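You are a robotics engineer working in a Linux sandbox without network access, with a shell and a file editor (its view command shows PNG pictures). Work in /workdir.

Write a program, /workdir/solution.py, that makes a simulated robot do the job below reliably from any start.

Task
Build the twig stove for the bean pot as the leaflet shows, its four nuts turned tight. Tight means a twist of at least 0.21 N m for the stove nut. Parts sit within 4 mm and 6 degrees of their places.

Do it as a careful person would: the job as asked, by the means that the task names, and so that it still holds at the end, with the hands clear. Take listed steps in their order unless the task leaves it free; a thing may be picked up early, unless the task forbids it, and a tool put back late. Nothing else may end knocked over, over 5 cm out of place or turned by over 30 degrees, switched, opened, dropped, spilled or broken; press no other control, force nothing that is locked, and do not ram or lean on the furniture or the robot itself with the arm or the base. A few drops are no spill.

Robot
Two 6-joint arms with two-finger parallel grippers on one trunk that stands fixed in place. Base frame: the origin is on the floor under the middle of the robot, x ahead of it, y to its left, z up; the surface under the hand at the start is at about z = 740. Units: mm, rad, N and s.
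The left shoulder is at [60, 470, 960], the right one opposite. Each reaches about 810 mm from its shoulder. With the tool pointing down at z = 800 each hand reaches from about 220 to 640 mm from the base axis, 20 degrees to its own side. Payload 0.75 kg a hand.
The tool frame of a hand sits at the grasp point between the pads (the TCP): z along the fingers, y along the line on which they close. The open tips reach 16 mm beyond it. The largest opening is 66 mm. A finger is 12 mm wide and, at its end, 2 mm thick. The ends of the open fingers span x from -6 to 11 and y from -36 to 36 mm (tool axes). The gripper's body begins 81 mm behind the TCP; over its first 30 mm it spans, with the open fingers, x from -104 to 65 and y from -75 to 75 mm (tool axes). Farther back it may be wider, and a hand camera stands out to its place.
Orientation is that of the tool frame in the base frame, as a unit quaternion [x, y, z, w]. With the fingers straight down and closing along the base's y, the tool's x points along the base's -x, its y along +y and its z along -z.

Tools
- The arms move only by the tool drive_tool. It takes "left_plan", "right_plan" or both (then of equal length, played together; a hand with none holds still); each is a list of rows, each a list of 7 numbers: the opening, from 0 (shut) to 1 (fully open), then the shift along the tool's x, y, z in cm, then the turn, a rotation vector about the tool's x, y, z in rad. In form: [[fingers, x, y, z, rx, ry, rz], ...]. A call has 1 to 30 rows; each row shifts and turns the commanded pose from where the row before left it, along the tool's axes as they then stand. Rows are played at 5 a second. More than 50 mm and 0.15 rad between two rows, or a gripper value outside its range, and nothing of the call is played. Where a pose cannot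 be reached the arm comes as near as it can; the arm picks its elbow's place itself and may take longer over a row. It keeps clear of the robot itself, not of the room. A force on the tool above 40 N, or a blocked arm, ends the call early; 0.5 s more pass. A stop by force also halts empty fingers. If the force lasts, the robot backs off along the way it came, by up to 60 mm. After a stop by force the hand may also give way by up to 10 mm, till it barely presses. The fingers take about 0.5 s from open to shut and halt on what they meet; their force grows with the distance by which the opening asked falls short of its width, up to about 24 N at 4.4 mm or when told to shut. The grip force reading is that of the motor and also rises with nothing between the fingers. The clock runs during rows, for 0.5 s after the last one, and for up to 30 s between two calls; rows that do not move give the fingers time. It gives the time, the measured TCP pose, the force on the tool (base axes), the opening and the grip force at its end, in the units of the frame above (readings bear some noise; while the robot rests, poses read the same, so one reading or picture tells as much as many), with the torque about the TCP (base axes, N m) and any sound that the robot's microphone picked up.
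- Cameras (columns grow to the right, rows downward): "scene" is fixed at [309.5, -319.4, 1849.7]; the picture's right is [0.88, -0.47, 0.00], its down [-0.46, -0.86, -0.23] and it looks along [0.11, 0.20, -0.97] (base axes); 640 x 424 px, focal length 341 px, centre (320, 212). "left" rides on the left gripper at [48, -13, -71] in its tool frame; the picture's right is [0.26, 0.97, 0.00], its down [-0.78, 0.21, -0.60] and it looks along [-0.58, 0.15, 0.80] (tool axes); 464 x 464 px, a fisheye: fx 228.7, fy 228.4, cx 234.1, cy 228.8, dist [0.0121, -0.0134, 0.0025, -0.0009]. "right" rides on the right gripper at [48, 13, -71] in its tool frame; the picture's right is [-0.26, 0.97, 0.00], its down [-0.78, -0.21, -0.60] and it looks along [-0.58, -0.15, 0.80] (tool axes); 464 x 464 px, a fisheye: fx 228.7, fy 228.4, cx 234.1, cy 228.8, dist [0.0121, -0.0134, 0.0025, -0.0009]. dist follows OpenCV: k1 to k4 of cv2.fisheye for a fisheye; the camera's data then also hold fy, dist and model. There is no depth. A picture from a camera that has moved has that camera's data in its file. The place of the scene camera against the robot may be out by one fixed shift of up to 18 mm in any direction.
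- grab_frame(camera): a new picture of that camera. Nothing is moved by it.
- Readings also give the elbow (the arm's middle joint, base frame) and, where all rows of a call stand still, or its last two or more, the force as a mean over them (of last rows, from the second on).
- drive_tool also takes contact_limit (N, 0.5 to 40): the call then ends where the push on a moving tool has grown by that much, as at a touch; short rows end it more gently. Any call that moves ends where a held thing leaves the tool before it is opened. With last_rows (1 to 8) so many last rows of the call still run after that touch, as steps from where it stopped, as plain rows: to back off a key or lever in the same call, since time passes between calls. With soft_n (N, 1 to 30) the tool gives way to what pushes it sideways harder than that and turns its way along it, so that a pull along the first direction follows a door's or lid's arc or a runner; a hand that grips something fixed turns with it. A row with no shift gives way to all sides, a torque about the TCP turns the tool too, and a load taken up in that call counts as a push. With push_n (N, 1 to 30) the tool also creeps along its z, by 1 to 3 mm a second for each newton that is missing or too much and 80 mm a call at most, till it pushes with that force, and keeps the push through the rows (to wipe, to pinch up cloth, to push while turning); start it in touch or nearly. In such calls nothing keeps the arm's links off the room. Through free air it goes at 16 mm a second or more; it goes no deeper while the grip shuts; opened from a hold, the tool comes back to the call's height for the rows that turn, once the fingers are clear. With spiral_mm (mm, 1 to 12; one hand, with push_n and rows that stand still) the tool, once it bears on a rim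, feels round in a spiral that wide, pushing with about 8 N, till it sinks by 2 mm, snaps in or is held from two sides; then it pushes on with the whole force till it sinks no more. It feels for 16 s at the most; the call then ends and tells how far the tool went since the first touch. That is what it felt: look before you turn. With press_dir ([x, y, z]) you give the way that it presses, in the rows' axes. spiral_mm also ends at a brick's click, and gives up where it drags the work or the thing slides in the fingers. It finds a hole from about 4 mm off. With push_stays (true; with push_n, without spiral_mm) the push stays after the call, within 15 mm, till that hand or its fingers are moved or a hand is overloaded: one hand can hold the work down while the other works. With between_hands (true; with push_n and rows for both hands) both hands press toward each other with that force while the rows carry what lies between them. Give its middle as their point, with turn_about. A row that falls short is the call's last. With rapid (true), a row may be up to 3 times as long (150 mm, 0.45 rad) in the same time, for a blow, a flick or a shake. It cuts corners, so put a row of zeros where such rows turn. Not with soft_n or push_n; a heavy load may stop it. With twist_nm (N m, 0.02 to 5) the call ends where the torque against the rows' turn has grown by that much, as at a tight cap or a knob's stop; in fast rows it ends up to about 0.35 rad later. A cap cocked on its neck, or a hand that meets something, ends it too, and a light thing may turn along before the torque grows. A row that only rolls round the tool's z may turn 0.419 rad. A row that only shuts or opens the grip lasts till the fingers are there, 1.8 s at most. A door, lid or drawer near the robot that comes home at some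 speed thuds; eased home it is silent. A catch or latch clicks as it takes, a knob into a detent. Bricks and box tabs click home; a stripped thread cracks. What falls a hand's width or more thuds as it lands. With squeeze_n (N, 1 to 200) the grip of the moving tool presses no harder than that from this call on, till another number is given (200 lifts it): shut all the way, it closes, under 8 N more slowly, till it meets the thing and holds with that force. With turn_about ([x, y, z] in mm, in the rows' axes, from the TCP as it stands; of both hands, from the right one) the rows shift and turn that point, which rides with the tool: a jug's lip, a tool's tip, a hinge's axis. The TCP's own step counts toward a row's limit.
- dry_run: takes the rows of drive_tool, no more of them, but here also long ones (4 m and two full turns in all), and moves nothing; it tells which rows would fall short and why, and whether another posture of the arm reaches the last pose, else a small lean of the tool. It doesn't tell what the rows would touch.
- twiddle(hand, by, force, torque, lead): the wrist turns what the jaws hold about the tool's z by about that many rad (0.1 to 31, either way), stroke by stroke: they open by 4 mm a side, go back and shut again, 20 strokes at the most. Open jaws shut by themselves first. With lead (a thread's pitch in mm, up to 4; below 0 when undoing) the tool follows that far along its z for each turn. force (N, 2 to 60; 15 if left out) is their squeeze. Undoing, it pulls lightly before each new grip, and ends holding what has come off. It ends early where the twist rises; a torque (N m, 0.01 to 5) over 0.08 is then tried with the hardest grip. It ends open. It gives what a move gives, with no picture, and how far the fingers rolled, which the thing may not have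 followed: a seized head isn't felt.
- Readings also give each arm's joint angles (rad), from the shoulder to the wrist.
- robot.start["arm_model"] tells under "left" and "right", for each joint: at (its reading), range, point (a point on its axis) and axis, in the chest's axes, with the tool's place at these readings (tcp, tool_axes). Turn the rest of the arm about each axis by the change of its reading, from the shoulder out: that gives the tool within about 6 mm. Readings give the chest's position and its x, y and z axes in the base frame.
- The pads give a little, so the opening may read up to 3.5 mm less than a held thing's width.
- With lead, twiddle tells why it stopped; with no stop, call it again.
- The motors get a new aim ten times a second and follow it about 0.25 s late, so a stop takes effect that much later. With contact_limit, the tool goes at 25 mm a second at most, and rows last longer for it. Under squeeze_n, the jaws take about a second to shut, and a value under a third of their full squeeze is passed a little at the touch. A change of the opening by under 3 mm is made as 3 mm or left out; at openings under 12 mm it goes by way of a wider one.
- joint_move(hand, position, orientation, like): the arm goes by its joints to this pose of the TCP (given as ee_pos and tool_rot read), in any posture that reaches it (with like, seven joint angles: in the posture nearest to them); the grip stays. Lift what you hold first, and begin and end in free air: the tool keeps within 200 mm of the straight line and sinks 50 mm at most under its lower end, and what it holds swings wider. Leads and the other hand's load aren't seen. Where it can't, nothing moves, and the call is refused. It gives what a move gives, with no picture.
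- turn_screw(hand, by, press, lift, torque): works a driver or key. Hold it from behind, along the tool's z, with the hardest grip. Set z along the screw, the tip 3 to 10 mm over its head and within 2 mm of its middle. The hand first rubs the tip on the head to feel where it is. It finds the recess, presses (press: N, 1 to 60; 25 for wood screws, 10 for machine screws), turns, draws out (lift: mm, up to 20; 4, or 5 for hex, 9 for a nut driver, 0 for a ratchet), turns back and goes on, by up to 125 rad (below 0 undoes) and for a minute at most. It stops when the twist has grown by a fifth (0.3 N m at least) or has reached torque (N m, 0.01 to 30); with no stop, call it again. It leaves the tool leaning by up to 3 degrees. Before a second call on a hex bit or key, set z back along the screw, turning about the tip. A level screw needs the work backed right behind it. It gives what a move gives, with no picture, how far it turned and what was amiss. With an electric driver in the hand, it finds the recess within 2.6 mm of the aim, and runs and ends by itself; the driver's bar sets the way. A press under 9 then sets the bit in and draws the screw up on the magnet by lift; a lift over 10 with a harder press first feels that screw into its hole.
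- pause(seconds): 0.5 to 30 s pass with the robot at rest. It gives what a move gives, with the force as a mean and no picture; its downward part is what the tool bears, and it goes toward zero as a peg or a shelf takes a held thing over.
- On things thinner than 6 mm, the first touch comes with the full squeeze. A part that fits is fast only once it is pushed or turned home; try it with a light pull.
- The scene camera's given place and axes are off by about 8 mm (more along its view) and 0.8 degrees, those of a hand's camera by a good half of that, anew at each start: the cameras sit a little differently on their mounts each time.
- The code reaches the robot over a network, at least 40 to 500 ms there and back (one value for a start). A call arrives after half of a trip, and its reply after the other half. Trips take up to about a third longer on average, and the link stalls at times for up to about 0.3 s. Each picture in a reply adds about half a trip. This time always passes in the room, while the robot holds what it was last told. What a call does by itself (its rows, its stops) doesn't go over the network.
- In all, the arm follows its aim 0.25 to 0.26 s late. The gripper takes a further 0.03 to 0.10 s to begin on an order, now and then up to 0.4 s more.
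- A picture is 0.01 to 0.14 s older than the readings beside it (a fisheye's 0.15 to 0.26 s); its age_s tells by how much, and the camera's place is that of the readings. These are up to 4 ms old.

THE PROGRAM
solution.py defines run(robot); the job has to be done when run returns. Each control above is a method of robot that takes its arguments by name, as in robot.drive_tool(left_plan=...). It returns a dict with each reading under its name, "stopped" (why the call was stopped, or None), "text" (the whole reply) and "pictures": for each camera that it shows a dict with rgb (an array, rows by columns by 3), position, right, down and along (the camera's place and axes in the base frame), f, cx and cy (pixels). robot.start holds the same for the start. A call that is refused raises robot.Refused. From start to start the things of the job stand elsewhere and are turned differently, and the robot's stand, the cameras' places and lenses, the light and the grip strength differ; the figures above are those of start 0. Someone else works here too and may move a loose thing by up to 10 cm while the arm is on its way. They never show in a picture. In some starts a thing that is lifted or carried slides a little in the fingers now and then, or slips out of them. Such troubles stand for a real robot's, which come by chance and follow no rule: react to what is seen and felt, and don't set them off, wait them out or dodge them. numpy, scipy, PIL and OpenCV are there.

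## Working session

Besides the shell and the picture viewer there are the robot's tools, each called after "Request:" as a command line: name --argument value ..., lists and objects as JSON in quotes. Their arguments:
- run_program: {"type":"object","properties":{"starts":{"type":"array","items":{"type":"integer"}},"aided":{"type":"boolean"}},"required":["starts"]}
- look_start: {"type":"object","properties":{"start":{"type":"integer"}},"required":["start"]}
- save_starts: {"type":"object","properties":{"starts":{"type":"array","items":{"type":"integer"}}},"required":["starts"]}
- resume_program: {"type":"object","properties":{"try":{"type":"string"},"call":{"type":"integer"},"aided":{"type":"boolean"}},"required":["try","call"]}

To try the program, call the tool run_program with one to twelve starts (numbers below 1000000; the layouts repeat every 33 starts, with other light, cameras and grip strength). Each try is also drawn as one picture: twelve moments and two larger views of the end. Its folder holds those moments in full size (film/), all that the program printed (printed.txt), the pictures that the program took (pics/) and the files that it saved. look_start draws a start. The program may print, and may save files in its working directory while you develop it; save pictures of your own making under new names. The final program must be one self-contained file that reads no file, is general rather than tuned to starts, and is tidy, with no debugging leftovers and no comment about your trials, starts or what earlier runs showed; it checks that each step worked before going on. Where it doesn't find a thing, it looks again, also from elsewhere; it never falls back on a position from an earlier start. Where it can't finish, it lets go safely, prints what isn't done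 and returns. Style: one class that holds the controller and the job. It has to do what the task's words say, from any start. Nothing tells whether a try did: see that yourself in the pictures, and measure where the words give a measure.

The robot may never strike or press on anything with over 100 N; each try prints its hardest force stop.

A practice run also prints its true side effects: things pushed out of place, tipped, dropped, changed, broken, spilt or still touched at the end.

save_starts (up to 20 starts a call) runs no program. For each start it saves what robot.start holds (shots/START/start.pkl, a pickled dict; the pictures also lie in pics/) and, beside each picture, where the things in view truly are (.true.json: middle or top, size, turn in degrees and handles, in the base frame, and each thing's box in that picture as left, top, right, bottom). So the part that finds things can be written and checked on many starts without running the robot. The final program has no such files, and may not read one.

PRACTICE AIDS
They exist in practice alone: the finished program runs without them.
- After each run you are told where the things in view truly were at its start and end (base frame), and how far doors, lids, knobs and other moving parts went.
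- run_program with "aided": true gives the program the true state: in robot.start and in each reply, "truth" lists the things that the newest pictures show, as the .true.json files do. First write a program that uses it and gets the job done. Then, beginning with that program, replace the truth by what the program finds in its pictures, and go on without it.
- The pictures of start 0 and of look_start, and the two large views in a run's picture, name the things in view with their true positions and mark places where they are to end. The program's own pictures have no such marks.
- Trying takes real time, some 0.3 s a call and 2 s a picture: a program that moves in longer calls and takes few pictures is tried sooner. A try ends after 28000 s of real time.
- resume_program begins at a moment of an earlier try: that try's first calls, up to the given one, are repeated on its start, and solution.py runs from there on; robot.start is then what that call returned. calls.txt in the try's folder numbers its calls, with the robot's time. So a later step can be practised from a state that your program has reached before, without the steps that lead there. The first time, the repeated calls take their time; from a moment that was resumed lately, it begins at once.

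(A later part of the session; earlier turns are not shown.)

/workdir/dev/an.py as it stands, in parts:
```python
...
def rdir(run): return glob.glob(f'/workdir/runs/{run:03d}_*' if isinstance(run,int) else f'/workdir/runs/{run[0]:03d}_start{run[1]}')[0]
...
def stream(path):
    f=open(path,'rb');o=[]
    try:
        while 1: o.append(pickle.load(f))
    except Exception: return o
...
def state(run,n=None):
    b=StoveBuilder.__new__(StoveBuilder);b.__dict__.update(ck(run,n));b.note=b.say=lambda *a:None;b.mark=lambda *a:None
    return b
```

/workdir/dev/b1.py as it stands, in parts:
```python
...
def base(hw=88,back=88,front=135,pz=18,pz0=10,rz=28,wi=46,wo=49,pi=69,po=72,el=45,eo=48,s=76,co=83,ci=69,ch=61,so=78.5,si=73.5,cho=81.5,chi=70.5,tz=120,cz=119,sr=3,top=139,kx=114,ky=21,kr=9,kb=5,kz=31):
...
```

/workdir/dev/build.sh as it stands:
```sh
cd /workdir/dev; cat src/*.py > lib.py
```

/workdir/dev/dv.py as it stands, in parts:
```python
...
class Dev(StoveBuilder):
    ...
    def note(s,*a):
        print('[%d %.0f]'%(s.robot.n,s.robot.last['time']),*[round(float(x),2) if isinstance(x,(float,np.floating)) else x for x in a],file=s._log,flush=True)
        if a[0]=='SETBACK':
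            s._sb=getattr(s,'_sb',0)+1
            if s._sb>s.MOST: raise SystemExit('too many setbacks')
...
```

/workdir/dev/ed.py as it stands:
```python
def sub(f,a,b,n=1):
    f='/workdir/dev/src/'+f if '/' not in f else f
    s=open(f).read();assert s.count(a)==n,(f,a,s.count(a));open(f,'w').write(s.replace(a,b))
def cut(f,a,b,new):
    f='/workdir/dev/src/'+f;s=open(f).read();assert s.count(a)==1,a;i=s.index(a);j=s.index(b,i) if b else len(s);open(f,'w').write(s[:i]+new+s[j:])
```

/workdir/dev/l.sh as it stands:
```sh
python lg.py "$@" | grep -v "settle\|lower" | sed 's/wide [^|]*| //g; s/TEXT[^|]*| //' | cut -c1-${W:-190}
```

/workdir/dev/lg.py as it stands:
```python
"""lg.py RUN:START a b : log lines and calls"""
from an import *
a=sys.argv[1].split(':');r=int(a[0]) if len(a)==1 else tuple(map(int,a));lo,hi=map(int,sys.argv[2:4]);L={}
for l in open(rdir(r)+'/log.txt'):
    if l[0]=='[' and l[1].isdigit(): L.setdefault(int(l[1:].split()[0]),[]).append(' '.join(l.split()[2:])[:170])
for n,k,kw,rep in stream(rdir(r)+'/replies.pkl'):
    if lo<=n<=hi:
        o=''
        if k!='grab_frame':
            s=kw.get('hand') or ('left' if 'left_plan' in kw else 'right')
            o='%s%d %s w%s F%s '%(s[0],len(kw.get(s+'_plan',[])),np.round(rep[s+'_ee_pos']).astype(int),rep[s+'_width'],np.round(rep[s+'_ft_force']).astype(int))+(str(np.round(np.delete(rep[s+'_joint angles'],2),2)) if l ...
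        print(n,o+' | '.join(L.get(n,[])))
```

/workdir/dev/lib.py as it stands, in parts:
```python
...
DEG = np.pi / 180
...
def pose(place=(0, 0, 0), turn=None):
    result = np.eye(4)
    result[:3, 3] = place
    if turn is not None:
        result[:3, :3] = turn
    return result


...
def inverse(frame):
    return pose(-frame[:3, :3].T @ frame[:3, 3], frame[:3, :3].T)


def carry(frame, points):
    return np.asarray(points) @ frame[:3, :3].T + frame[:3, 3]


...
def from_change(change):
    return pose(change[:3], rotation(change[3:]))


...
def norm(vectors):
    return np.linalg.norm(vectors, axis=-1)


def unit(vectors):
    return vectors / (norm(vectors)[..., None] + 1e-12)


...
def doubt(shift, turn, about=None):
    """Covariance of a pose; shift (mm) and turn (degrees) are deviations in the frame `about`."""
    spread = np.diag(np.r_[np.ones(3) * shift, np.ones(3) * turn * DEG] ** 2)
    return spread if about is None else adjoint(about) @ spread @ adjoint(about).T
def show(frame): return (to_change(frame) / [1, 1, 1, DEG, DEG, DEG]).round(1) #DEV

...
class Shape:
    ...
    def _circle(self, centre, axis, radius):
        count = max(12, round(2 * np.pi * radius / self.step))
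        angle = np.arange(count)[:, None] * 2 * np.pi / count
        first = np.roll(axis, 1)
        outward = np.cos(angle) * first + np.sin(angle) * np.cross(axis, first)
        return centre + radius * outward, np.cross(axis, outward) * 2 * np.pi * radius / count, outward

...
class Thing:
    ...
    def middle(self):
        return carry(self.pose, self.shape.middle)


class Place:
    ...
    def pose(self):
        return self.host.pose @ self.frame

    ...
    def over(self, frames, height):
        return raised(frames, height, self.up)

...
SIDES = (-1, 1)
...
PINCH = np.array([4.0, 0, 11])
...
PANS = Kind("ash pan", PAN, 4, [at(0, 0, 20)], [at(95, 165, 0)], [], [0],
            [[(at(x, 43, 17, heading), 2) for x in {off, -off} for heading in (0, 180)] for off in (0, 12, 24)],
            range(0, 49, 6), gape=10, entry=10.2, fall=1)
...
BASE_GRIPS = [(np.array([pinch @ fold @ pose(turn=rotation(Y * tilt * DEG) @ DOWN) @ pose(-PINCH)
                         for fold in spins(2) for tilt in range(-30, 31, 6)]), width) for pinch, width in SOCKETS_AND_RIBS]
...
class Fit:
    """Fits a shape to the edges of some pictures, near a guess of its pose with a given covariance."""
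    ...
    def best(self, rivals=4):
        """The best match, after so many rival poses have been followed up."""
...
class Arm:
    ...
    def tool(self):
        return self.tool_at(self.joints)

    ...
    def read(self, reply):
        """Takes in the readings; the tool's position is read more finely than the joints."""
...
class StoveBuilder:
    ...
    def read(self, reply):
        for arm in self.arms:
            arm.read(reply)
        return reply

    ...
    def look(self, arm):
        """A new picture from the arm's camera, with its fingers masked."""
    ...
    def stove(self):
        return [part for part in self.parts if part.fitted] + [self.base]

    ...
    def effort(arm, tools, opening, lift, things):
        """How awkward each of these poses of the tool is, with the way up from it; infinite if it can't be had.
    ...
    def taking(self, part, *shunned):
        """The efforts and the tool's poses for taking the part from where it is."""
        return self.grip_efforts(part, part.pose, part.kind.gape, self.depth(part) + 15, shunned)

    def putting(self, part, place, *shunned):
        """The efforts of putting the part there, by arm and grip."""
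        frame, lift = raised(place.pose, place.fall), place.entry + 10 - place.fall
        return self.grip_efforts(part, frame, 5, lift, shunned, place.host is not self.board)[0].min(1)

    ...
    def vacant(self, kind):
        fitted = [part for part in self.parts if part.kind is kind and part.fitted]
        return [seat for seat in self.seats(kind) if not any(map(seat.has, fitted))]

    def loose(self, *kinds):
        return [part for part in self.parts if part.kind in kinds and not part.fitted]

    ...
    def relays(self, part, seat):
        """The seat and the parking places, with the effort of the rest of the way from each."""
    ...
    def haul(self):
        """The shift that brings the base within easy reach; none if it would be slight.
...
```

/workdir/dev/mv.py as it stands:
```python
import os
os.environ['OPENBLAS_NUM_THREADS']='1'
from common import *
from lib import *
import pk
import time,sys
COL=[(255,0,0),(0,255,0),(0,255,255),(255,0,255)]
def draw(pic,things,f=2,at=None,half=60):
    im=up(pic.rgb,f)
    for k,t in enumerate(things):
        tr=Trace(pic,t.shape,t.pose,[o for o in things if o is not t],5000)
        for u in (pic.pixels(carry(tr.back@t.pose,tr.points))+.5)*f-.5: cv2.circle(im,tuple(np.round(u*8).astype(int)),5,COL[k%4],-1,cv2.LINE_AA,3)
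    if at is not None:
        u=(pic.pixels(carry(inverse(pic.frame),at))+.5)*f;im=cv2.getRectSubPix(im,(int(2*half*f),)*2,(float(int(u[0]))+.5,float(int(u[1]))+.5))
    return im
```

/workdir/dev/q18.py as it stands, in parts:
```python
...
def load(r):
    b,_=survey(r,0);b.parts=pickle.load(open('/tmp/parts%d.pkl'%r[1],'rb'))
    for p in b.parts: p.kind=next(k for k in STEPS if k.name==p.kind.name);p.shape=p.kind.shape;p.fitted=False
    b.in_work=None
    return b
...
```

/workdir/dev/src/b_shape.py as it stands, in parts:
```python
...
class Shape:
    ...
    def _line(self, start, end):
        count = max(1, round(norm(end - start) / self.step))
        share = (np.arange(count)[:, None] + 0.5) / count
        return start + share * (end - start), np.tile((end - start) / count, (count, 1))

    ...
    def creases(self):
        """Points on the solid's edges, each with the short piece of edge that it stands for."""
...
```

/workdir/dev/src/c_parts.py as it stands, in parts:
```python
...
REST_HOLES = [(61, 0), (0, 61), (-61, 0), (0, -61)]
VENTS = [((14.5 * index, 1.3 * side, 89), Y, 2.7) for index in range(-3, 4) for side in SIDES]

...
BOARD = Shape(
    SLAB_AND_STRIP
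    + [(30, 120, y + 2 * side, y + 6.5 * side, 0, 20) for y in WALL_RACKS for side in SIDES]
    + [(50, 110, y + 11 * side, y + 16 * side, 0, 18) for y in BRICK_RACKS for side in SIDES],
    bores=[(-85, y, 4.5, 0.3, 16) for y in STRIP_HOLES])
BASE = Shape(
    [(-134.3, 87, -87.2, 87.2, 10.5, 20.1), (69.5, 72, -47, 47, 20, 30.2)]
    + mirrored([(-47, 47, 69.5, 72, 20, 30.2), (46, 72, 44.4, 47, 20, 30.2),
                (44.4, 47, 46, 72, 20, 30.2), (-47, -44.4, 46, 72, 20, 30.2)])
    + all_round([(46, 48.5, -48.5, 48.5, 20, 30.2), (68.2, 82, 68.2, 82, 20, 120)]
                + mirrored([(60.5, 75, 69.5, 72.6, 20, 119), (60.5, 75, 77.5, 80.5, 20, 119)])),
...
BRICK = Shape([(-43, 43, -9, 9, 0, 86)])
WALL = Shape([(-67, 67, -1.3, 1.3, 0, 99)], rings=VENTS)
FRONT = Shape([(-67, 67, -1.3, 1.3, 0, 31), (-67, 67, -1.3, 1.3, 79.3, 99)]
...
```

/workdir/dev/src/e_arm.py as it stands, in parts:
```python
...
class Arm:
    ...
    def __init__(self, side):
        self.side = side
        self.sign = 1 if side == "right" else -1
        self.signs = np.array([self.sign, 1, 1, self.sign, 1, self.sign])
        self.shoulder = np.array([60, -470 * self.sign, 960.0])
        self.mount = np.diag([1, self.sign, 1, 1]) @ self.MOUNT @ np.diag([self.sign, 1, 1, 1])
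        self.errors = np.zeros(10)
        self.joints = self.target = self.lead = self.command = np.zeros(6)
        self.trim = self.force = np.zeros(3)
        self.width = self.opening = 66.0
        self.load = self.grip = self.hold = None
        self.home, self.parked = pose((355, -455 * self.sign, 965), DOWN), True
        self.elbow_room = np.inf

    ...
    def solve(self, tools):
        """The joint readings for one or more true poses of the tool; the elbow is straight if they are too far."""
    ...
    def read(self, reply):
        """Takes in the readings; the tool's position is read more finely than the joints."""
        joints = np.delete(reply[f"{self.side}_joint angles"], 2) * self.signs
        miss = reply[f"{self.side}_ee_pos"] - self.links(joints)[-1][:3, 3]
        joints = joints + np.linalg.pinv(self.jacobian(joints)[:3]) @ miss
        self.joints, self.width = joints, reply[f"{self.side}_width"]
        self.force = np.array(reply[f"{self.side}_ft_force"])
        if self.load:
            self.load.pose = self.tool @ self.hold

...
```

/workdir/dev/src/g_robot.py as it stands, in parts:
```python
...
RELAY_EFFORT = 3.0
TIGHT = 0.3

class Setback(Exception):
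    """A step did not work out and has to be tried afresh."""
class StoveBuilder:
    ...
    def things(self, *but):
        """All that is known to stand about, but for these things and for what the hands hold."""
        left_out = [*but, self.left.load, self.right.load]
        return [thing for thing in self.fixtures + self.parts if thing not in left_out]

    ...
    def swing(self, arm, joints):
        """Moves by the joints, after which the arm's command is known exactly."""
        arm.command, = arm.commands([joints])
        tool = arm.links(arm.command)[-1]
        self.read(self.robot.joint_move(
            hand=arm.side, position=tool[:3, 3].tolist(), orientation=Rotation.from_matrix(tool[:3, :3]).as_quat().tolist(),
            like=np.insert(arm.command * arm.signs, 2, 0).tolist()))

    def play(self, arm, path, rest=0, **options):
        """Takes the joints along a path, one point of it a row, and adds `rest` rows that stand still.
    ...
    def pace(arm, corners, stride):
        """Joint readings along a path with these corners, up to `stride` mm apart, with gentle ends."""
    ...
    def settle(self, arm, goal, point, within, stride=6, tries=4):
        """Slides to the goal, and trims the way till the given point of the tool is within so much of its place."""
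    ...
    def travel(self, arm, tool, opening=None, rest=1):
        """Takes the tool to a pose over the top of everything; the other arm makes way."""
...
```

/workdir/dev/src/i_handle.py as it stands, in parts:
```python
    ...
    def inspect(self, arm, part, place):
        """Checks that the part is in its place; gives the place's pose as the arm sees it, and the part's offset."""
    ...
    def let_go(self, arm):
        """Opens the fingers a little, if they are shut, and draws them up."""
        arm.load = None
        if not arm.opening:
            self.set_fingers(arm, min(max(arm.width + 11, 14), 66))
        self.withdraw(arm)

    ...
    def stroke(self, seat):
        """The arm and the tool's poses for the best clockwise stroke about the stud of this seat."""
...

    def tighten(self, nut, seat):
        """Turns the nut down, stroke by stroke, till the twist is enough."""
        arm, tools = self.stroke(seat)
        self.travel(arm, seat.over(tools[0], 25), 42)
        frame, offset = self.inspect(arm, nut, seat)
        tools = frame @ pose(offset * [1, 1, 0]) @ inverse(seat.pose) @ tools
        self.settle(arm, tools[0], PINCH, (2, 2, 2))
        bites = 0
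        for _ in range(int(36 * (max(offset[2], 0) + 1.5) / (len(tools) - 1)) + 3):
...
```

```bash
cd /workdir/dev; cat > q28.py <<'E'
from an import *
import lib
C=[c for c in pickle.load(open('/tmp/holds.pkl','rb')) if c[0][0]==51 and c[2]=='stove wall']
class W(Shape):
    def __init__(s,t,graze,ends):
        super().__init__([(-67,67,-t/2,t/2,0,99)],rings=[((14.5*i,t/2*sd,89),Y,2.7) for i in range(-3,4) for sd in SIDES]);s.graze=graze;s.ends=ends;s.t=t
    def outline(s,eye):
        ps=[s.creases]+[s._circle(c,a,r)[:2] for c,a,r in s.rings if abs(unit(eye-c)@a)>s.graze]
        for k in range(s.ends):
            for x in (-67,67):
                for z in (0,99): ps.append((np.array([[x,(k+.5)/s.ends*1.2-.6,z]]),np.array([[0,1.2,0]])))
        return tuple(np.vstack(c) for c in zip(*ps))
P=[look(c[0],c[1]) for c in C]
def trial(name,sh,spr):
    R=[];S=[];rg=np.random.default_rng(0);sha=[]
    for c,p in zip(C,P):
        pinch=c[3]@pose(PINCH);o=[]
        for k in range(3):
            slip=np.zeros(6) if k==0 else rg.normal(size=6)*[2.5,0,2.5,0,4*DEG,0]
            g=p.arm.tool@pose(PINCH)@from_change(slip)@inverse(pinch)
            m=Fit([p],sh,g,doubt(*spr,pinch),[]).best();o.append(show(pose(-PINCH)@inverse(p.arm.tool)@m.pose@pinch)*[1,p.arm.sign,1,p.arm.sign,1,p.arm.sign]);sha.append(m.share)
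        R.append(o[0]);S.append(np.std(o,0))
    print(name,'mean',np.mean(R,0),'sd',np.std(R,0),'rep',np.sqrt(np.mean(np.square(S),0))[::2],round(np.mean(sha),3),flush=True)
    return np.array(R)
if __name__=='__main__':
  for t in (2.6,3.0,3.2):
    for graze in (0,.35):
        for ends in (0,6):
            trial((t,graze,ends),W(t,graze,ends),((2.5,.4,2.5),(.6,5,.6)))
E
python q28.py
```

```text
(2.6, 0, 0) mean [-0.19  0.34 -4.13 -0.17 -0.64 -0.08] sd [2.09 0.35 2.76 0.26 1.26 0.41] rep [0.7  1.57 1.29] 0.616
(2.6, 0, 6) mean [-0.89  0.35 -5.07 -0.19 -0.39  0.  ] sd [2.02 0.41 2.79 0.34 1.95 0.43] rep [0.54 1.81 0.71] 0.627
(2.6, 0.35, 0) mean [-1.55  1.02 -7.98  0.1   0.01  0.13] sd [1.35 0.4  3.13 0.3  1.35 0.32] rep [1.28 3.5  1.28] 0.708
(2.6, 0.35, 6) mean [-1.84  0.96 -7.77  0.07 -0.16  0.12] sd [1.75 0.44 3.17 0.29 1.9  0.25] rep [1.19 3.51 1.65] 0.716
(3.0, 0, 0) mean [-0.01 -0.06 -2.49 -0.24 -0.78 -0.08] sd [2.12 0.17 2.56 0.32 1.14 0.31] rep [0.6  1.46 0.77] 0.704
(3.0, 0, 6) mean [-0.02 -0.1  -2.39 -0.25 -0.54 -0.02] sd [1.97 0.25 2.64 0.34 1.35 0.4 ] rep [0.42 1.4  0.47] 0.711
(3.0, 0.35, 0) mean [-0.6   0.22 -3.5  -0.1  -0.43  0.  ] sd [1.75 0.3  2.75 0.33 1.22 0.3 ] rep [0.6  1.57 0.73] 0.756
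(3.0, 0.35, 6) mean [-0.47  0.22 -3.43 -0.11 -0.55 -0.01] sd [1.84 0.32 2.78 0.33 1.19 0.29] rep [0.55 1.53 0.72] 0.763
(3.2, 0, 0) mean [ 0.27 -0.3  -1.3  -0.29 -0.9  -0.09] sd [2.1  0.18 2.64 0.33 1.21 0.3 ] rep [0.58 1.52 0.71] 0.718
(3.2, 0, 6) mean [ 0.21 -0.29 -1.4  -0.28 -0.85 -0.09] sd [2.13 0.2  2.66 0.34 1.19 0.28] rep [0.14 0.41 0.07] 0.73
(3.2, 0.35, 0) mean [-0.08 -0.19 -1.8  -0.24 -0.7  -0.06] sd [2.03 0.27 2.6  0.33 1.21 0.29] rep [0.53 1.48 0.75] 0.765
(3.2, 0.35, 6) mean [ 0.08 -0.18 -1.78 -0.25 -0.8  -0.08] sd [2.14 0.27 2.65 0.34 1.19 0.28] rep [0.55 1.53 0.75] 0.769
```

```bash
cd /workdir/dev; cat > /tmp/e.py <<'E'
from q28 import *
for t in (3.2,3.4,3.6):
    for graze,ends in ((0,6),(.35,6),(.35,0)):
        trial((t,graze,ends),W(t,graze,ends),((2.5,.7,2.5),(.8,5,.8)))
R=trial(0,W(3.3,0,6),((2.5,.7,2.5),(.8,5,.8)))
for c,r in zip(C,R): print(c[:2],r)
E
python - < /tmp/e.py
```

```text
(3.2, 0, 6) mean [ 0.2  -0.28 -1.38 -0.29 -0.82 -0.09] sd [2.11 0.32 2.94 0.35 1.16 0.27] rep [0.2  0.63 0.13] 0.729
(3.2, 0.35, 6) mean [ 0.12 -0.22 -1.61 -0.26 -0.81 -0.08] sd [2.15 0.35 2.79 0.36 1.21 0.29] rep [0.34 0.57 0.73] 0.772
(3.2, 0.35, 0) mean [ 0.   -0.23 -1.6  -0.26 -0.73 -0.06] sd [2.04 0.35 2.75 0.36 1.21 0.3 ] rep [0.55 1.53 0.71] 0.766
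(3.4, 0, 6) mean [ 0.7  -0.55  0.19 -0.35 -0.98 -0.13] sd [2.16 0.35 2.83 0.4  1.25 0.3 ] rep [0.23 0.78 0.12] 0.718
(3.4, 0.35, 6) mean [ 0.97 -0.7   1.07 -0.39 -1.05 -0.15] sd [2.24 0.36 2.82 0.39 1.23 0.31] rep [0.2  0.44 0.15] 0.773
(3.4, 0.35, 0) mean [ 0.78 -0.71  1.02 -0.4  -0.95 -0.12] sd [2.14 0.36 2.77 0.38 1.27 0.3 ] rep [0.42 0.57 0.78] 0.766
(3.6, 0, 6) mean [ 1.39 -0.96  2.46 -0.43 -1.24 -0.21] sd [2.34 0.23 2.43 0.37 1.27 0.32] rep [0.35 0.79 0.22] 0.693
(3.6, 0.35, 6) mean [ 1.85 -1.21  3.74 -0.54 -1.38 -0.21] sd [2.39 0.4  2.9  0.41 1.35 0.35] rep [0.8 0.9 0.4] 0.769
(3.6, 0.35, 0) mean [ 1.57 -1.18  3.6  -0.61 -1.3  -0.17] sd [2.27 0.4  2.85 0.6  1.31 0.36] rep [0.76 0.9  0.83] 0.763
0 mean [ 0.44 -0.41 -0.67 -0.3  -0.94 -0.1 ] sd [2.15 0.31 2.87 0.39 1.2  0.3 ] rep [0.25 0.78 0.17] 0.726
((51, 37), 225) [ 1.3 -0.5 -0.  -0.8 -1.2 -0.3]
((51, 37), 265) [ 2.5 -0.2 -1.8 -0.9 -3.7 -1.3]
((51, 37), 457) [-0.3 -0.7 -0.1 -0.4 -1.  -0.1]
((51, 37), 621) [-1.2  0.8 -6.3  0.8  0.4  0.3]
((51, 39), 229) [-0.6 -0.4 -2.5 -0.3 -1.   0. ]
((51, 39), 476) [ 1.  -0.7  3.1 -0.1 -0.3  0.2]
((51, 39), 505) [ 0.1 -0.3 -4.1 -0.8 -3.   0. ]
((51, 39), 549) [-1.2 -0.4  1.7 -0.  -0.7  0.1]
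((51, 39), 592) [-4.2 -0.5 -7.4 -0.6 -1.5  0.2]
((51, 39), 624) [ 1.9 -0.3  2.2  0.  -1.4 -0.1]
((51, 39), 866) [ 2.4 -0.3  0.1 -0.1 -1.3 -0.1]
((51, 43), 247) [-0.2 -0.5 -3.3 -0.3 -0.1 -0. ]
((51, 43), 345) [ 0.4 -0.6  2.5 -0.3  0.7 -0.1]
((51, 43), 409) [-0.4 -0.5 -3.7 -0.2 -2.8 -0.2]
((51, 43), 438) [ 1.7 -0.4  1.8 -0.2  0.3 -0. ]
((51, 43), 468) [ 4.8 -0.4 -1.8 -0.6 -2.3 -0.1]
((51, 43), 586) [ 0.8 -0.5  0.  -0.2 -0.1 -0. ]
((51, 43), 703) [ 1.8 -0.5  0.9 -0.3  0.2 -0. ]
((51, 55), 333) [-5.4 -0.9 -0.9 -0.9 -0.2 -0.3]
((51, 55), 592) [ 1.1 -0.7  2.  -0.1 -1.3 -0.1]
((51, 55), 620) [ 1.1 -0.4  3.2 -0.5 -1.3 -0.3]
((51, 61), 360) [ 2.3 -0.2 -0.3  0.3  1.  -0. ]
```

```bash
cd /workdir/dev; cat > /tmp/e.py <<'E'
from ed import sub, cut
s=open('src/c_parts.py').read()
s=s.replace('1.3 * side, 89','1.6 * side, 89').replace('-1.3, 1.3','-1.6, 1.6');open('src/c_parts.py','w').write(s)
sub('b_shape.py','count = max(1, round(norm(end - start) / self.step))','count = max(4, round(norm(end - start) / self.step))')
E
python - < /tmp/e.py; sh build.sh; cat > /tmp/e.py <<'E'
from q28 import *
trial(0,WALL,((2.5,.4,2.5),(.6,5,.6)))
trial(0,WALL,((2.5,.6,2.5),(.6,5,.6)))
print(len(BASE.creases[0]),len(BOARD.creases[0]))
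E
python - < /tmp/e.py; W=200 sh l.sh 51:43 795 830; echo; W=200 sh l.sh 51:43 925 965;
```

```text
0 mean [ 0.05 -0.18 -1.81 -0.23 -0.77 -0.06] sd [2.14 0.27 2.63 0.34 1.19 0.27] rep [0.54 1.53 0.72] 0.764
0 mean [ 0.11 -0.22 -1.65 -0.25 -0.8  -0.07] sd [2.16 0.33 2.76 0.36 1.19 0.27] rep [0.59 1.64 0.73] 0.766
4788 4940
795 l9 [254 -18 945] w37.1 F[ 1 -2 -4] 
796 drift 0.83 1198.56 1.83 [-1.1 0.1 0.2 0.3 0.1 -0.4] | * seated stove nut 0.79 2.67 [ 2.1 -1. 5.6 -1.2 -1.2 -0.1] | CHECKPOINT nut on | * stroke 0.55 left 29 0.21
797 l7 [252 -18 922] w42.1 F[ 1 -2  3] 
798 drift 0.83 1105.43 1.65 [-1.2 0.1 0.2 0.3 0. -0.3] | * seated stove nut 0.74 2.08 [ 1.7 -0.9 5.7 -0.3 -0. -0.2]
800 l21 [246 -18 898] w26.9 F[  5 -13  -4] stroked 0 28 26.9 [ 0.13 -0.01 0.02]
801 l18 [251 -18 899] w41.9 F[  5 -13  -1] back [ 0.61 -0.05 0.25]
802 l21 [246 -18 900] w25.9 F[  5 -14   0] stroked 0 28 25.9 [0.41 0.04 0.02]
803 l18 [251 -17 899] w41.9 F[  5 -13  -1] back [ 0.6 -0.45 0.45]
804 l21 [247 -19 898] w26.7 F[  4 -12   0] stroked 0 28 26.7 [ 0.06 -0.04 0.07]
805 l18 [252 -18 898] w41.8 F[  5 -14  -1] back [-0.21 0.56 0.64]
806 l21 [248 -19 898] w27.0 F[  5 -15   0] stroked 0 28 27.0 [0.31 0.08 0.08]
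807 l18 [253 -17 899] w42.1 F[  6 -14   0] back [-0.91 -0.16 0.25]
808 l21 [247 -19 899] w25.9 F[ 1 -5 -1] stroked 0 28 25.9 [-0.05 -0.15 0.06]
809 l18 [252 -19 899] w41.9 F[  5 -12   0] back [-0.13 1.05 -0.16]
810 l21 [247 -19 899] w26.1 F[ 1 -5  0] stroked 0 28 26.1 [-0.08 -0.19 0.03]
811 l18 [253 -18 899] w42.1 F[ 4 -9 -2] back [-1.11 0.66 0.13]
812 l21 [248 -19 898] w26.9 F[  4 -11   0] stroked 0 28 26.9 [-0.03 -0.04 0.04]
813 l18 [252 -19 899] w41.8 F[  6 -14   0] back [-0.52 1.05 -0.06]
814 l21 [248 -20 899] w26.2 F[-2  4  0] stroked 1 26 26.2 [-0.15 -0.15 0.04]
815 l17 [219 -30 890] w41.9 F[ -2 -18  -6] 
816 l0 [218 -29 892] w41.9 F[  1 -21  -3] back [34.09 11.84 6.82]
817 l30 [229 -24 904] w0.0 F[ -3 -13   2] 
818 l3 [230 -22 904] w0.0 F[-3 -9  2] SETBACK the fingers did not get the nut on its stud
819 l8 [229 -22 904] w0.0 F[ 4 -9 -2] 
820 l1 [225 -24 904] w13.8 F[ 1 -3  0] 
821 l9 [227 -21 942] w14.1 F[ 2 -1 -5] 
822 l0 [227 -22 943] w14.1 F[ 0 -1 -4] 
823 l10 [ 279  -32 1049] w65.8 F[  4 -12   2] 
824 drift 0.66 2081.1 1.08 [ 2.5 0.7 -0.6 -0.1 -0.1 0.2]
825 l30 [368 432 968] w65.8 F[ 8  0 -1] 
826 l3 [352 454 963] w65.8 F[ 8  0 -1] 
827 r20 [ 234 -119 1033] w65.9 F[ 0 -8 -3] 
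828 drift 0.78 1659.27 1.0 [ 1.8 0.9 -0.7 0.2 -0. -0.1] | * base 0.65 3014.72 [-0.8 -0.2 -0.1 0.2 0.4 -0.3]
829 r8 [225 -19 962] w65.9 F[-3 -8 -1] 
830 drift 0.95 790.44 1.09 [ 1.3 1.4 -1.1 0.1 0.1 -0.1]

925 r21 [ 250 -180  898] w25.9 F[ 5  5 -2] stroked 0 28 25.9 [-0.02 0.05 0.02]
926 r18 [ 245 -175  899] w41.9 F[ 5  7 -2] back [ 0.17 -0.78 -0.04]
927 r21 [ 249 -178  898] w26.2 F[5 8 0] stroked 0 28 26.2 [-0.08 0.1 0.04]
928 r18 [ 245 -175  898] w42.2 F[ 2  5 -3] back [ 0.39 -1.02 0.86]
929 r21 [ 249 -178  898] w27.0 F[5 7 0] stroked 0 28 27.0 [-0.05 0.05 0.04]
930 r18 [ 246 -176  899] w41.9 F[ 4  6 -2] back [-0.11 -0.16 0.68]
931 r21 [ 249 -179  898] w26.9 F[6 6 0] stroked 0 28 26.9 [-0.23 0.19 0.07]
932 r18 [ 245 -176  899] w41.9 F[ 2  6 -2] back [ 0.8 -0.61 0.38]
933 r21 [ 249 -179  898] w25.9 F[4 6 0] stroked 0 28 25.9 [-0.13 0.1 0.05]
934 r18 [ 245 -176  899] w41.9 F[ 3  5 -2] back [ 0.18 -0.59 0.06]
935 r21 [ 249 -178  898] w26.2 F[5 7 0] stroked 0 28 26.2 [-0.13 0.06 0.03]
936 r18 [ 246 -176  898] w42.2 F[ 5  6 -3] back [ 0.01 -0.26 0.8 ]
937 r21 [ 250 -178  898] w26.9 F[5 7 0] stroked 0 28 26.9 [-0.09 0.19 0.07]
938 r18 [ 245 -176  899] w41.8 F[ 3  5 -1] back [ 0.3 -0.59 0.58]
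939 r21 [ 249 -178  898] w26.9 F[6 8 0] stroked 0 28 26.9 [-0.09 0.13 0.1 ]
940 r18 [ 245 -176  899] w41.9 F[ 4  6 -3] back [ 0.61 -0.67 0.7 ]
941 r21 [ 238 -167  899] w24.5 F[-2  4  4] stroked 1 6 24.5 [ 0.14 -0.15 -0.15]
942 r8 [ 254 -181  898] w42.1 F[ 4  9 -2] 
943 r0 [ 249 -178  900] w41.8 F[ 4  6 -2] back [-3.23 2.3 -1.02]
944 r30 [ 238 -155  904] w0.0 F[ 0 -1  0] SETBACK stopped in row 13 (right hand): the held thing left the tool; the commanded pose is now the measured one
945 r3 [ 238 -155  904] w0.0 F[ 0  0 -1] 
946 r1 [ 238 -155  904] w14.1 F[-1  1  1] 
947 r9 [ 238 -154  938] w14.1 F[ 0  2 -6] 
948 r0 [ 238 -154  944] w14.1 F[ 2  5 -3] 
949 r8 [ 275 -117 1053] w65.8 F[-3 -7 -4] 
950 drift 0.77 1503.99 0.68 [ 1.3 0.5 -1.2 0.1 -0.1 -0.1]
951 r18 [ 350 -451  963] w65.8 F[8 1 1] 
952 l17 [ 310    0 1043] w65.9 F[-5  8 -2] 
953 drift 0.61 1479.95 0.76 [-0.2 -0.7 -1.5 0.1 0. -0.2] | * base 0.6 2631.14 [-0.4 0.2 -1.2 0.2 0.2 0.1]
954 l15 [352 455 963] w65.9 F[ 7  0 -1] 
955 r11 [ 290 -204  955] w65.8 F[-6 -3 -1] 
956 drift 0.76 1691.04 2.53 [-0.9 2.5 -0.2 0.1 0.3 0.5]
957 r13 [ 259 -133  955] w65.8 F[ -4 -10  -1] 
958 drift 0.72 2244.5 0.9 [ 0.3 -1.1 -1.1 0.1 -0. 0. ] | * found stove nut 0.0 0.0 [0. 0. 0. 0. 0. 0.] | in seat 0.74 420.0 2.71 | CHECKPOINT nut on | * stroke 0.55 right 29 0.57
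959 r30 [ 244 -177  922] w41.8 F[4 7 0] 
960 r1 [ 244 -177  923] w41.8 F[ 5  8 -1] 
961 drift 0.83 1183.24 1.7 [-1. -1. 1.9 -0.3 -0.2 -0.2] | * seated stove nut 0.79 1.11 [ 0.6 -0.3 0.5 0.7 -0.6 0. ]
963 r21 [ 252 -196  898] w8.3 F[ -3 -17   9] SETBACK the fingers did not get the nut on its stud
964 r7 [ 254 -198  898] w0.0 F[2 1 1] SETBACK stopped in row 5 (right hand): the held thing left the tool; the commanded pose is now the measured one
965 r3 [ 254 -198  898] w0.0 F[0 1 0] 
```

```bash
cd /workdir/dev; cat > /tmp/e.py <<'E'
from an import *
np.set_printoptions(precision=3)
r=(51,43)
M={n:a for n,a in stream(rdir(r)+'/moves.pkl')}
R={n:(k,kw,rep) for n,k,kw,rep in stream(rdir(r)+'/replies.pkl')}
for s,ns in ((0,range(812,818)),(1,range(940,945)),(1,range(962,965))):
  for n in ns:
    c,j,l,w,f=M[n][s];k,kw,rep=R[n]
    print(n,k,'cmd',c,'j',j,w,round(rep['time'],1),rep['stopped'],' / '.join(l for l in rep['text'].split('\n') if not l.startswith(('time:','chest','left_','right_')))[:300])
E
python - < /tmp/e.py;  W=200 sh l.sh 51:43 1030 1044
```

```text
812 drive_tool cmd [-1.2    0.616  1.129 -0.01   1.356  2.463] j [-1.201  0.663  1.115 -0.007  1.368  2.456] 26.9 1317.9 None left joints allow a turn about the tool's z of: [0.524, -5.411]
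813 drive_tool cmd [-1.196  0.617  1.127 -0.011  1.356 -2.417] j [-1.192  0.663  1.112 -0.009  1.367 -2.416] 41.8 1322.4 None left joints allow a turn about the tool's z of: [5.411, -0.524]
814 drive_tool cmd [-1.2    0.615  1.131 -0.01   1.355  2.463] j [-1.202  0.662  1.116 -0.009  1.364  2.117] 26.2 1327.4 stopped in row 21 (left hand): the torque grew by the amount asked; the commanded pose is now the measured one left joints allow a turn about the tool's z of: [0.873, -5.061] / stopped in row 21 (left hand): the torque grew by the amount asked; the commanded pose is now the measured one
815 drive_tool cmd [-1.196  0.615  1.13  -0.006  1.355 -2.417] j [-1.252  0.68   1.111 -0.03   1.367 -2.382] 41.9 1331.7 None left joints allow a turn about the tool's z of: [5.411, -0.524]
816 joint_move cmd [-1.196  0.615  1.13  -0.006  1.355 -2.417] j [-1.252  0.665  1.133 -0.03   1.346 -2.388] 41.9 1332.6 None 
817 drive_tool cmd [-1.183  0.618  1.119 -0.007  1.364  2.154] j [-1.232  0.647  1.126 -0.024  1.37   2.145] 0.0 1341.1 None left joints allow a turn about the tool's z of: [0.873, -5.061]
940 drive_tool cmd [ 0.983  0.077  2.003  0.042  1.042 -2.532] j [ 0.988  0.106  2.002  0.044  1.038 -2.525] 41.9 1662.2 None right joints allow a turn about the tool's z of: [5.585, -0.524]
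941 drive_tool cmd [0.972 0.077 2.002 0.042 1.043 2.342] j [ 1.017  0.122  1.98   0.049  1.055 -1.548] 24.5 1665.3 stopped in row 8 (right hand): the torque grew by the amount asked; the commanded pose is now the measured one right joints allow a turn about the tool's z of: [4.538, -1.396] / stopped in row 8 (right hand): the torque grew by the amount asked; the commanded pose is now the measured one
942 drive_tool cmd [ 0.982  0.077  2.003  0.036  1.043 -2.533] j [ 0.967  0.11   1.999  0.024  1.039 -2.546] 42.1 1668.2 None right joints allow a turn about the tool's z of: [5.585, -0.349]
943 joint_move cmd [ 0.982  0.077  2.003  0.036  1.043 -2.533] j [ 0.98   0.101  2.003  0.033  1.041 -2.541] 41.8 1669.1 None 
944 drive_tool cmd [0.974 0.081 1.998 0.036 1.043 2.018] j [ 1.029  0.122  1.96   0.054  1.037 -0.792] 0.0 1674.8 stopped in row 13 (right hand): the held thing left the tool; the commanded pose is now the measured one right joints allow a turn about the tool's z of: [3.84, -2.269] / stopped in row 13 (right hand): the held thing left the tool; the commanded pose is now the measured one
962 drive_tool cmd [ 0.986  0.104  2.001  0.041  1.041 -2.53 ] j [ 0.99   0.106  2.     0.035  1.044 -2.525] 41.8 1713.7 None right joints allow a turn about the tool's z of: [5.585, -0.524]
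963 drive_tool cmd [0.977 0.081 2.    0.041 1.041 2.345] j [0.944 0.093 2.023 0.026 1.073 2.318] 8.3 1721.2 None right joints allow a turn about the tool's z of: [0.698, -5.411]
964 drive_tool cmd [0.942 0.069 2.024 0.023 1.077 2.317] j [0.94  0.092 2.024 0.02  1.069 2.325] 0.0 1723.0 stopped in row 5 (right hand): the held thing left the tool; the commanded pose is now the measured one right joints allow a turn about the tool's z of: [0.698, -5.236] / stopped in row 5 (right hand): the held thing left the tool; the commanded pose is now the measured one
1030 r18 [395 -24 900] w41.9 F[11 15  0] back [ 0.99 -1. 0.37]
1031 r21 [399 -30 900] w25.9 F[8 9 0] stroked 0 28 25.9 [-0.18 0.1 0.03]
1032 r18 [398 -24 900] w41.9 F[11 14  0] back [-1.26 -0.43 0.2 ]
1033 r21 [399 -28 900] w26.6 F[11 15 -1] stroked 0 28 26.6 [ 0. -0.1 0.02]
1034 r18 [396 -23 900] w41.6 F[12 16  0] back [ 0.02 -1.47 -0.12]
1035 r21 [399 -29 900] w27.0 F[ 2  1 -1] stroked 0 28 27.0 [ 0.15 -0.22 0.02]
1036 r18 [397 -25 901] w42.1 F[ 4  6 -2] back [-0.5 0.19 -0.34]
1037 r21 [399 -29 901] w25.9 F[10 11  2] stroked 0 28 25.9 [-0.06 0.3 0.04]
1038 r18 [397 -24 900] w41.9 F[11 14  0] back [-0.27 -0.86 0.6 ]
1039 r21 [399 -29 899] w25.9 F[ 4  6 -1] stroked 0 28 25.9 [0.04 0.13 0.01]
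1040 r18 [397 -25 900] w41.9 F[13 15  1] back [-0.55 -0.2 0.21]
1041 r21 [401 -29 900] w26.1 F[1 2 1] stroked 1 24 26.1 [-0.2 0.08 -0.21]
1042 r16 [394 -26 893] w42.1 F[ 2  5 -2] 
1043 r0 [398 -28 900] w42.1 F[12 15  0] back [-1.72 2.82 0.68]
1044 r30 [389  -6 903] w0.0 F[4 8 2] SETBACK the fingers did not get the nut on its stud
```

```bash
cd /workdir/dev; for d in ../runs/049* ../runs/050* ../runs/051_start43; do echo $d $(grep -E "stroked [12]|SETBACK.*(nut|left the tool)" $d/log.txt | sed -e 's/^\[\([0-9]*\) [0-9]*\]/\1/' -e 's/stroked//' -e 's/\[.* \([-0-9.]\+\) *\]/\1/' | cut -c1-40| tr '\n' '|'); done; cat > /tmp/e.py <<'E'
from an import *
for r in ((49,43),(49,51),(50,34),(50,35),(50,44),(51,43)):
    o=[]
    for n,k,kw,rep in stream(rdir(r)+'/replies.pkl'):
        if 'twist_nm' in kw:
            s='left' if 'left_plan' in kw else 'right';o.append((s=='left',rep[s+'_finger_force'],rep[s+'_torque'][2],bool(rep['stopped'])))
    o=np.array(o)
    if len(o): print(r,[(np.median(o[o[:,0]==s,1]),np.percentile(o[(o[:,0]==s)&(o[:,3]==0),2],[10,50,90])) for s in (0,1) if (o[:,0]==s).any()])
E
python - < /tmp/e.py
```

```text
../runs/049_start34 56 SETBACK stopped in row 9 (right hand)|98 SETBACK stopped in row 5 (right hand)|112 SETBACK stopped in row 5 (left hand)|
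../runs/049_start35
../runs/049_start37 154 SETBACK stopped in row 7 (right hand|377 SETBACK stopped in row 20 (right han|
../runs/049_start42 486 SETBACK stopped in row 9 (right hand|
../runs/049_start43
../runs/049_start51
../runs/049_start61
../runs/050_start34 111 SETBACK stopped in row 7 (left hand)|476 1 25 26.0 -0.2|479 2 0 26.2 -0.05|493 SETBACK stopped in row 6 (left hand)|544 1 26 26.2 -0.06|547 2 1 26.2 -0.04|632 1 2 26.2 -0.33|637 1 3 26.2 -0.07|640 2 3 26.2 -0.09|718 1 1 26.2 -0.21|731 1 2 26.7 -0.05|735 SETBACK the nut does not get tight|752 1 2 26.5 -0.02|757 1 2 26.5 -0.03|762 1 2 26.2 -0.09|767 1 2 26.2 -0.04|770 2 2 26.5 -0.04|
../runs/050_start35 791 1 25 25.8 -0.3|794 2 0 26.1 -0.16|886 1 2 25.8 -0.22|889 2 3 26.1 -0.22|937 1 25 25.8 -0.3|940 2 0 26.4 -0.06|1017 1 9 26.4 -0.03|1020 2 2 26.1 -0.05|
../runs/050_start37 69 SETBACK stopped in row 1 (left hand):|305 SETBACK stopped in row 8 (right hand|
../runs/050_start42 372 SETBACK stopped in row 7 (left hand)|
../runs/050_start44 477 1 25 26.2 -0.02|480 2 0 26.2 -0.03|528 1 24 26.0 -0.16|531 2 3 26.0 -0.06|610 1 0 26.2 -0.34|613 2 1 26.0 -0.22|693 1 2 26.2 -0.37|696 2 3 26.0 -0.13|
../runs/050_start61 52 SETBACK the stove nut is not where it|283 SETBACK stopped in row 8 (right hand|304 SETBACK stopped in row 10 (right han|
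../runs/051_start43 814 1 26 26.2 0.04|818 SETBACK the fingers did not get the |837 1 2 26.2 -0.04|840 2 2 26.1 -0.13|889 1 25 26.1 -0.16|892 2 1 26.1 -0.08|941 1 6 24.5 -0.15|944 SETBACK stopped in row 13 (right han|963 SETBACK the fingers did not get the |964 SETBACK stopped in row 5 (right hand|980 1 5 25.9 -0.07|983 2 6 25.9 -0.11|1041 1 24 26.1 -0.21|1044 SETBACK the fingers did not get the|
(50, 34) [(np.float64(23.9), array([0.03, 0.14, 0.38])), (np.float64(24.1), array([0.02, 0.11, 0.14]))]
(50, 35) [(np.float64(33.0), array([0.01, 0.09, 0.11])), (np.float64(33.0), array([0.05, 0.08, 0.1 ]))]
(50, 44) [(np.float64(27.0), array([0.03, 0.05, 0.08])), (np.float64(27.1), array([0.01, 0.06, 0.1 ]))]
(51, 43) [(np.float64(25.8), array([0.02, 0.04, 0.1 ])), (np.float64(25.65), array([0.02, 0.04, 0.07]))]
```

```bash
cd /workdir/dev; cat > /tmp/e.py <<'E'
from ed import sub, cut
cut('i_handle.py','    def tighten(self, nut, seat):',None,'''    def roll(self, arm, tools, opening, stride, **options):
        """Sets the fingers and takes the tool through these poses; tells whether a limit of twist ended that."""
        arm.opening = opening
        path = self.pace(arm, [arm.target, *arm.solve(pose(arm.trim) @ tools)], stride)
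        stopped = self.play(arm, [arm.target, *path], **options)
        if not opening and not 20 < arm.width < 31:
            raise Setback("the fingers did not get the nut on its stud")
        return stopped

    def wrench(self, arm, tools):
        """Turns the nut a little and slowly, and gives the twist beyond that of the wrist's own friction."""
        self.roll(arm, tools[:2], 42, 30, rest=3)
        idle = arm.twist
        self.roll(arm, tools[1:4], 0, 30, rest=3)
        self.say('wrench', arm.side, idle, arm.twist - idle, arm.width, self.robot.last[arm.side + '_finger_force']) #DEV
        return arm.twist - idle

    def tighten(self, nut, seat):
        """Turns the nut down in quick strokes till it bites, and then wrenches it tight."""
        arm, tools = self.stroke(seat)
        self.travel(arm, seat.over(tools[0], 25), 42)
        frame, offset = self.inspect(arm, nut, seat)
        tools = frame @ pose(offset * [1, 1, 0]) @ inverse(seat.pose) @ tools
        self.settle(arm, tools[0], PINCH, (2, 2, 2))
        down = offset[2] < 1.5
        for _ in range(int(36 * (max(offset[2], 0) + 1.5) / (len(tools) - 1)) + 8):
            if down:
                twist, done = self.wrench(arm, tools), 3
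                if twist > TIGHT:
                    self.let_go(arm)
                    if self.inspect(arm, nut, seat)[1][2] > 2:
                        raise Setback("the nut binds before it is down")
                    return
                down = twist > TIGHT / 2
            else:
                down = self.roll(arm, tools, 0, 105, rapid=True, twist_nm=TIGHT + 0.02)
                done = norm(arm.solve(tools) - arm.joints).argmin()
                self.note('stroked', down, done, arm.width, arm.twist) #DEV
                if down:
                    self.swing(arm, arm.target)
            self.roll(arm, tools[done::-1], 42, 125, rapid=True)
            miss = carry(tools[0], PINCH) - carry(arm.tool, PINCH)
            self.note('    back', miss) #DEV
            arm.trim = np.clip(arm.trim + 0.3 * miss, -9, 9)
        raise Setback("the nut does not get tight")
''')
sub('g_robot.py','TIGHT = 0.3','TIGHT = 0.23')
sub('e_arm.py','''        self.force = np.array(reply[f"{self.side}_ft_force"])
''','''        self.force = np.array(reply[f"{self.side}_ft_force"])
        self.twist = reply[f"{self.side}_torque"][2]
''')
sub('e_arm.py','''        self.trim = self.force = np.zeros(3)
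''','''        self.trim = self.force = np.zeros(3)
        self.twist = 0.0
''')
E
python - < /tmp/e.py; sh build.sh; cat > /tmp/e.py <<'E'
from an import *
for r,n in (((51,37),108),((51,55),168),((51,39),117)):
    b=state(r,n);way=b.haul();print(r,way,b.base.pose[:3,3])
    for arm,(grips,width) in itertools.product(b.arms,BASE_GRIPS):
        tools=b.base.pose@grips
        lever, inward = unit(([carry(tools[0], PINCH), arm.shoulder] - b.base.middle) * [1, 1, 0])
        print(' ',arm.side,carry(grips[0],PINCH).round(),b.effort(arm, pose(way) @ tools, width + 18, 28, b.things(*b.stove())).min().round(1),b.effort(arm, tools, width + 18, 28, b.things()).min().round(1),round(- 20 * lever @ unit(unit(way) + 0.3 * inward) - 5 * unit(way) @ inward,1),end=';')
    print()
b=state((51,42),101);b.step=PANS;p=b.loose(PANS)[0];s=b.vacant(PANS)[0]
print([(q.kind.name,q.middle.round()) for q in b.parts if q.middle[1]>-150],b.taking(p)[0].min((1,2)))
for pl in b.relays(p,s): print(show(pl.pose)[[0,1,5]],b.putting(p,pl).min(1),pl.onward)
E
python - < /tmp/e.py;  W=170 sh l.sh 51:55 126 131
```

```text
(51, 37) [ 0.   72.12  0.  ] [ 446.03 -112.6   751.57]
  left [-113.  -21.   28.] 0.0 2.8 -2.3;  left [-113.   21.   28.] 0.0 inf -11.4;  left [-20. -71.  27.] inf inf 15.7;  left [-20.  71.  27.] 0.0 inf -23.9;  left [ -5. -71.  27.] inf inf 15.6;  left [-5. 71. 27.] 0.0 inf -22.7;  left [ 71. -20.  27.] inf inf 2.4;  left [71.  0. 27.] inf inf -1.6;  left [71. 20. 27.] inf inf -5.8;  right [-113.  -21.   28.] 0.0 1.1 2.7;  right [-113.   21.   28.] 0.0 1.2 -6.1;  right [-20. -71.  27.] 0.0 1.6 23.0;  right [-20.  71.  27.] 0.4 1.6 -15.4;  right [ -5. -71.  27.] 0.0 inf 23.5;  right [-5. 71. 27.] 0.6 6.1 -13.7;  right [ 71. -20.  27.] 0.2 1.6 12.7;  right [71.  0. 27.] 0.3 7.8 8.9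;  right [71. 20. 27.] 0.6 2.0 4.8;
(51, 55) [  0.   128.76   0.  ] [ 446.34 -169.    751.28]
  left [-113.  -21.   28.] 0.0 inf -2.1;  left [-113.   21.   28.] 0.0 inf -11.2;  left [-20. -71.  27.] inf inf 15.6;  left [-20.  71.  27.] 0.0 inf -24.1;  left [ -5. -71.  27.] inf inf 15.5;  left [-5. 71. 27.] 0.0 inf -23.0;  left [ 71. -20.  27.] inf inf 2.1;  left [71.  0. 27.] inf inf -2.0;  left [71. 20. 27.] inf inf -6.2;  right [-113.  -21.   28.] 0.0 1.1 2.2;  right [-113.   21.   28.] 0.0 1.2 -6.5;  right [-20. -71.  27.] 0.0 1.6 22.7;  right [-20.  71.  27.] 0.4 1.6 -15.7;  right [ -5. -71.  27.] 0.0 inf 23.2;  right [-5. 71. 27.] 0.6 6.0 -14.0;  right [ 71. -20.  27.] 0.2 1.6 12.6;  right [71.  0. 27.] 0.3 7.3 8.7;  right [71. 20. 27.] 0.6 1.6 4.6;
(51, 39) [ 0.   57.47  0.  ] [ 441.91 -101.03  752.41]
  left [-113.  -21.   28.] 0.0 2.0 -1.8;  left [-113.   21.   28.] 0.0 10.5 -10.9;  left [-20. -71.  27.] inf inf 15.7;  left [-20.  71.  27.] 0.0 inf -24.0;  left [ -5. -71.  27.] inf inf 15.6;  left [-5. 71. 27.] 0.0 inf -22.9;  left [ 71. -20.  27.] inf inf 2.1;  left [71.  0. 27.] inf inf -2.0;  left [71. 20. 27.] 8.7 inf -6.2;  right [-113.  -21.   28.] 0.0 1.1 3.3;  right [-113.   21.   28.] 0.0 1.2 -5.5;  right [-20. -71.  27.] 0.0 1.6 23.2;  right [-20.  71.  27.] 0.3 1.6 -15.6;  right [ -5. -71.  27.] 0.0 inf 23.6;  right [-5. 71. 27.] 0.4 6.2 -14.0;  right [ 71. -20.  27.] 0.2 1.7 12.4;  right [71.  0. 27.] 0.3 7.8 8.4;  right [71. 20. 27.] 0.5 2.4 4.3;
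[('stove top', array([543., 222., 772.])), ('fire grate', array([453.,  59., 768.])), ('ash pan', array([565.,  41., 763.])), ('stove nut', array([413., 149., 760.])), ('stove nut', array([378., 202., 765.])), ('stove nut', array([345.,  88., 766.])), ('stove nut', array([329., 335., 754.]))] [ 0.28 21.42]
[ 451.9 -114.1   -4. ] [ inf 1.04] 0.0
[578.2  58.6   0.1] [0.3 inf] inf
[ 451.9 -114.1   -4. ] [ inf 1.04] 5.076566403157835
[346.9 261.3   0.1] [ 0. inf] inf
[ 591.5 -166.4    0.1] [ inf 2.04] 13.980163201769095
[378.9 261.3   0.1] [ 0. inf] inf
[551.2  21.6   0.1] [0.39  inf] inf
[563.2  41.6   0.1] [ 0.31 15.11] inf
[346.9 261.3  30.1] [ 0. inf] inf
[571.2  41.6  30.1] [ 0.29 12.53] inf
[ 611.4 -146.4   30.1] [ inf 1.72] 6.6629106793695785
[571.2  29.6  30.1] [0.4 inf] inf
[378.9 277.3  60.1] [ 0. inf] inf
[567.2  17.6  60.1] [0.52  inf] inf
[ 607.5 -162.4   60.1] [inf inf] inf
[571.2  41.6  60.1] [0.4 inf] inf
126 drift 0.63 4887.17 0.77 [-0.1 1.5 0.6 0.3 -0.1 0.2] | * seated ash pan 0.92 2.45 [-1.2 0.3 -1.9 0.1 -0.1 0.1] | CHECKPOINT fitted ash pan | * move fire grate 0.1 righ
127 r9 [ 272 -132  808] w29.5 F[0 0 3] 
128 drift 0.87 598.43 0.6 [ 0.8 -0.1 -0.7 -0.1 -0.2 0. ] | again fire grate 0.64 2521.04 28.31 [-4.9 6.7 0. 0.6 -0.7 -9.6]
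130 r7 [ 279 -124  794] w30.0 F[ 0 -1  4] SETBACK stopped in row 7 (right hand): the force on the tool passed its limit at 40 N (the readings are from after the stop); th
131 r3 [ 279 -124  794] w29.8 F[0 1 3] TEXT stops so far: 1, the hardest at 40 N
```

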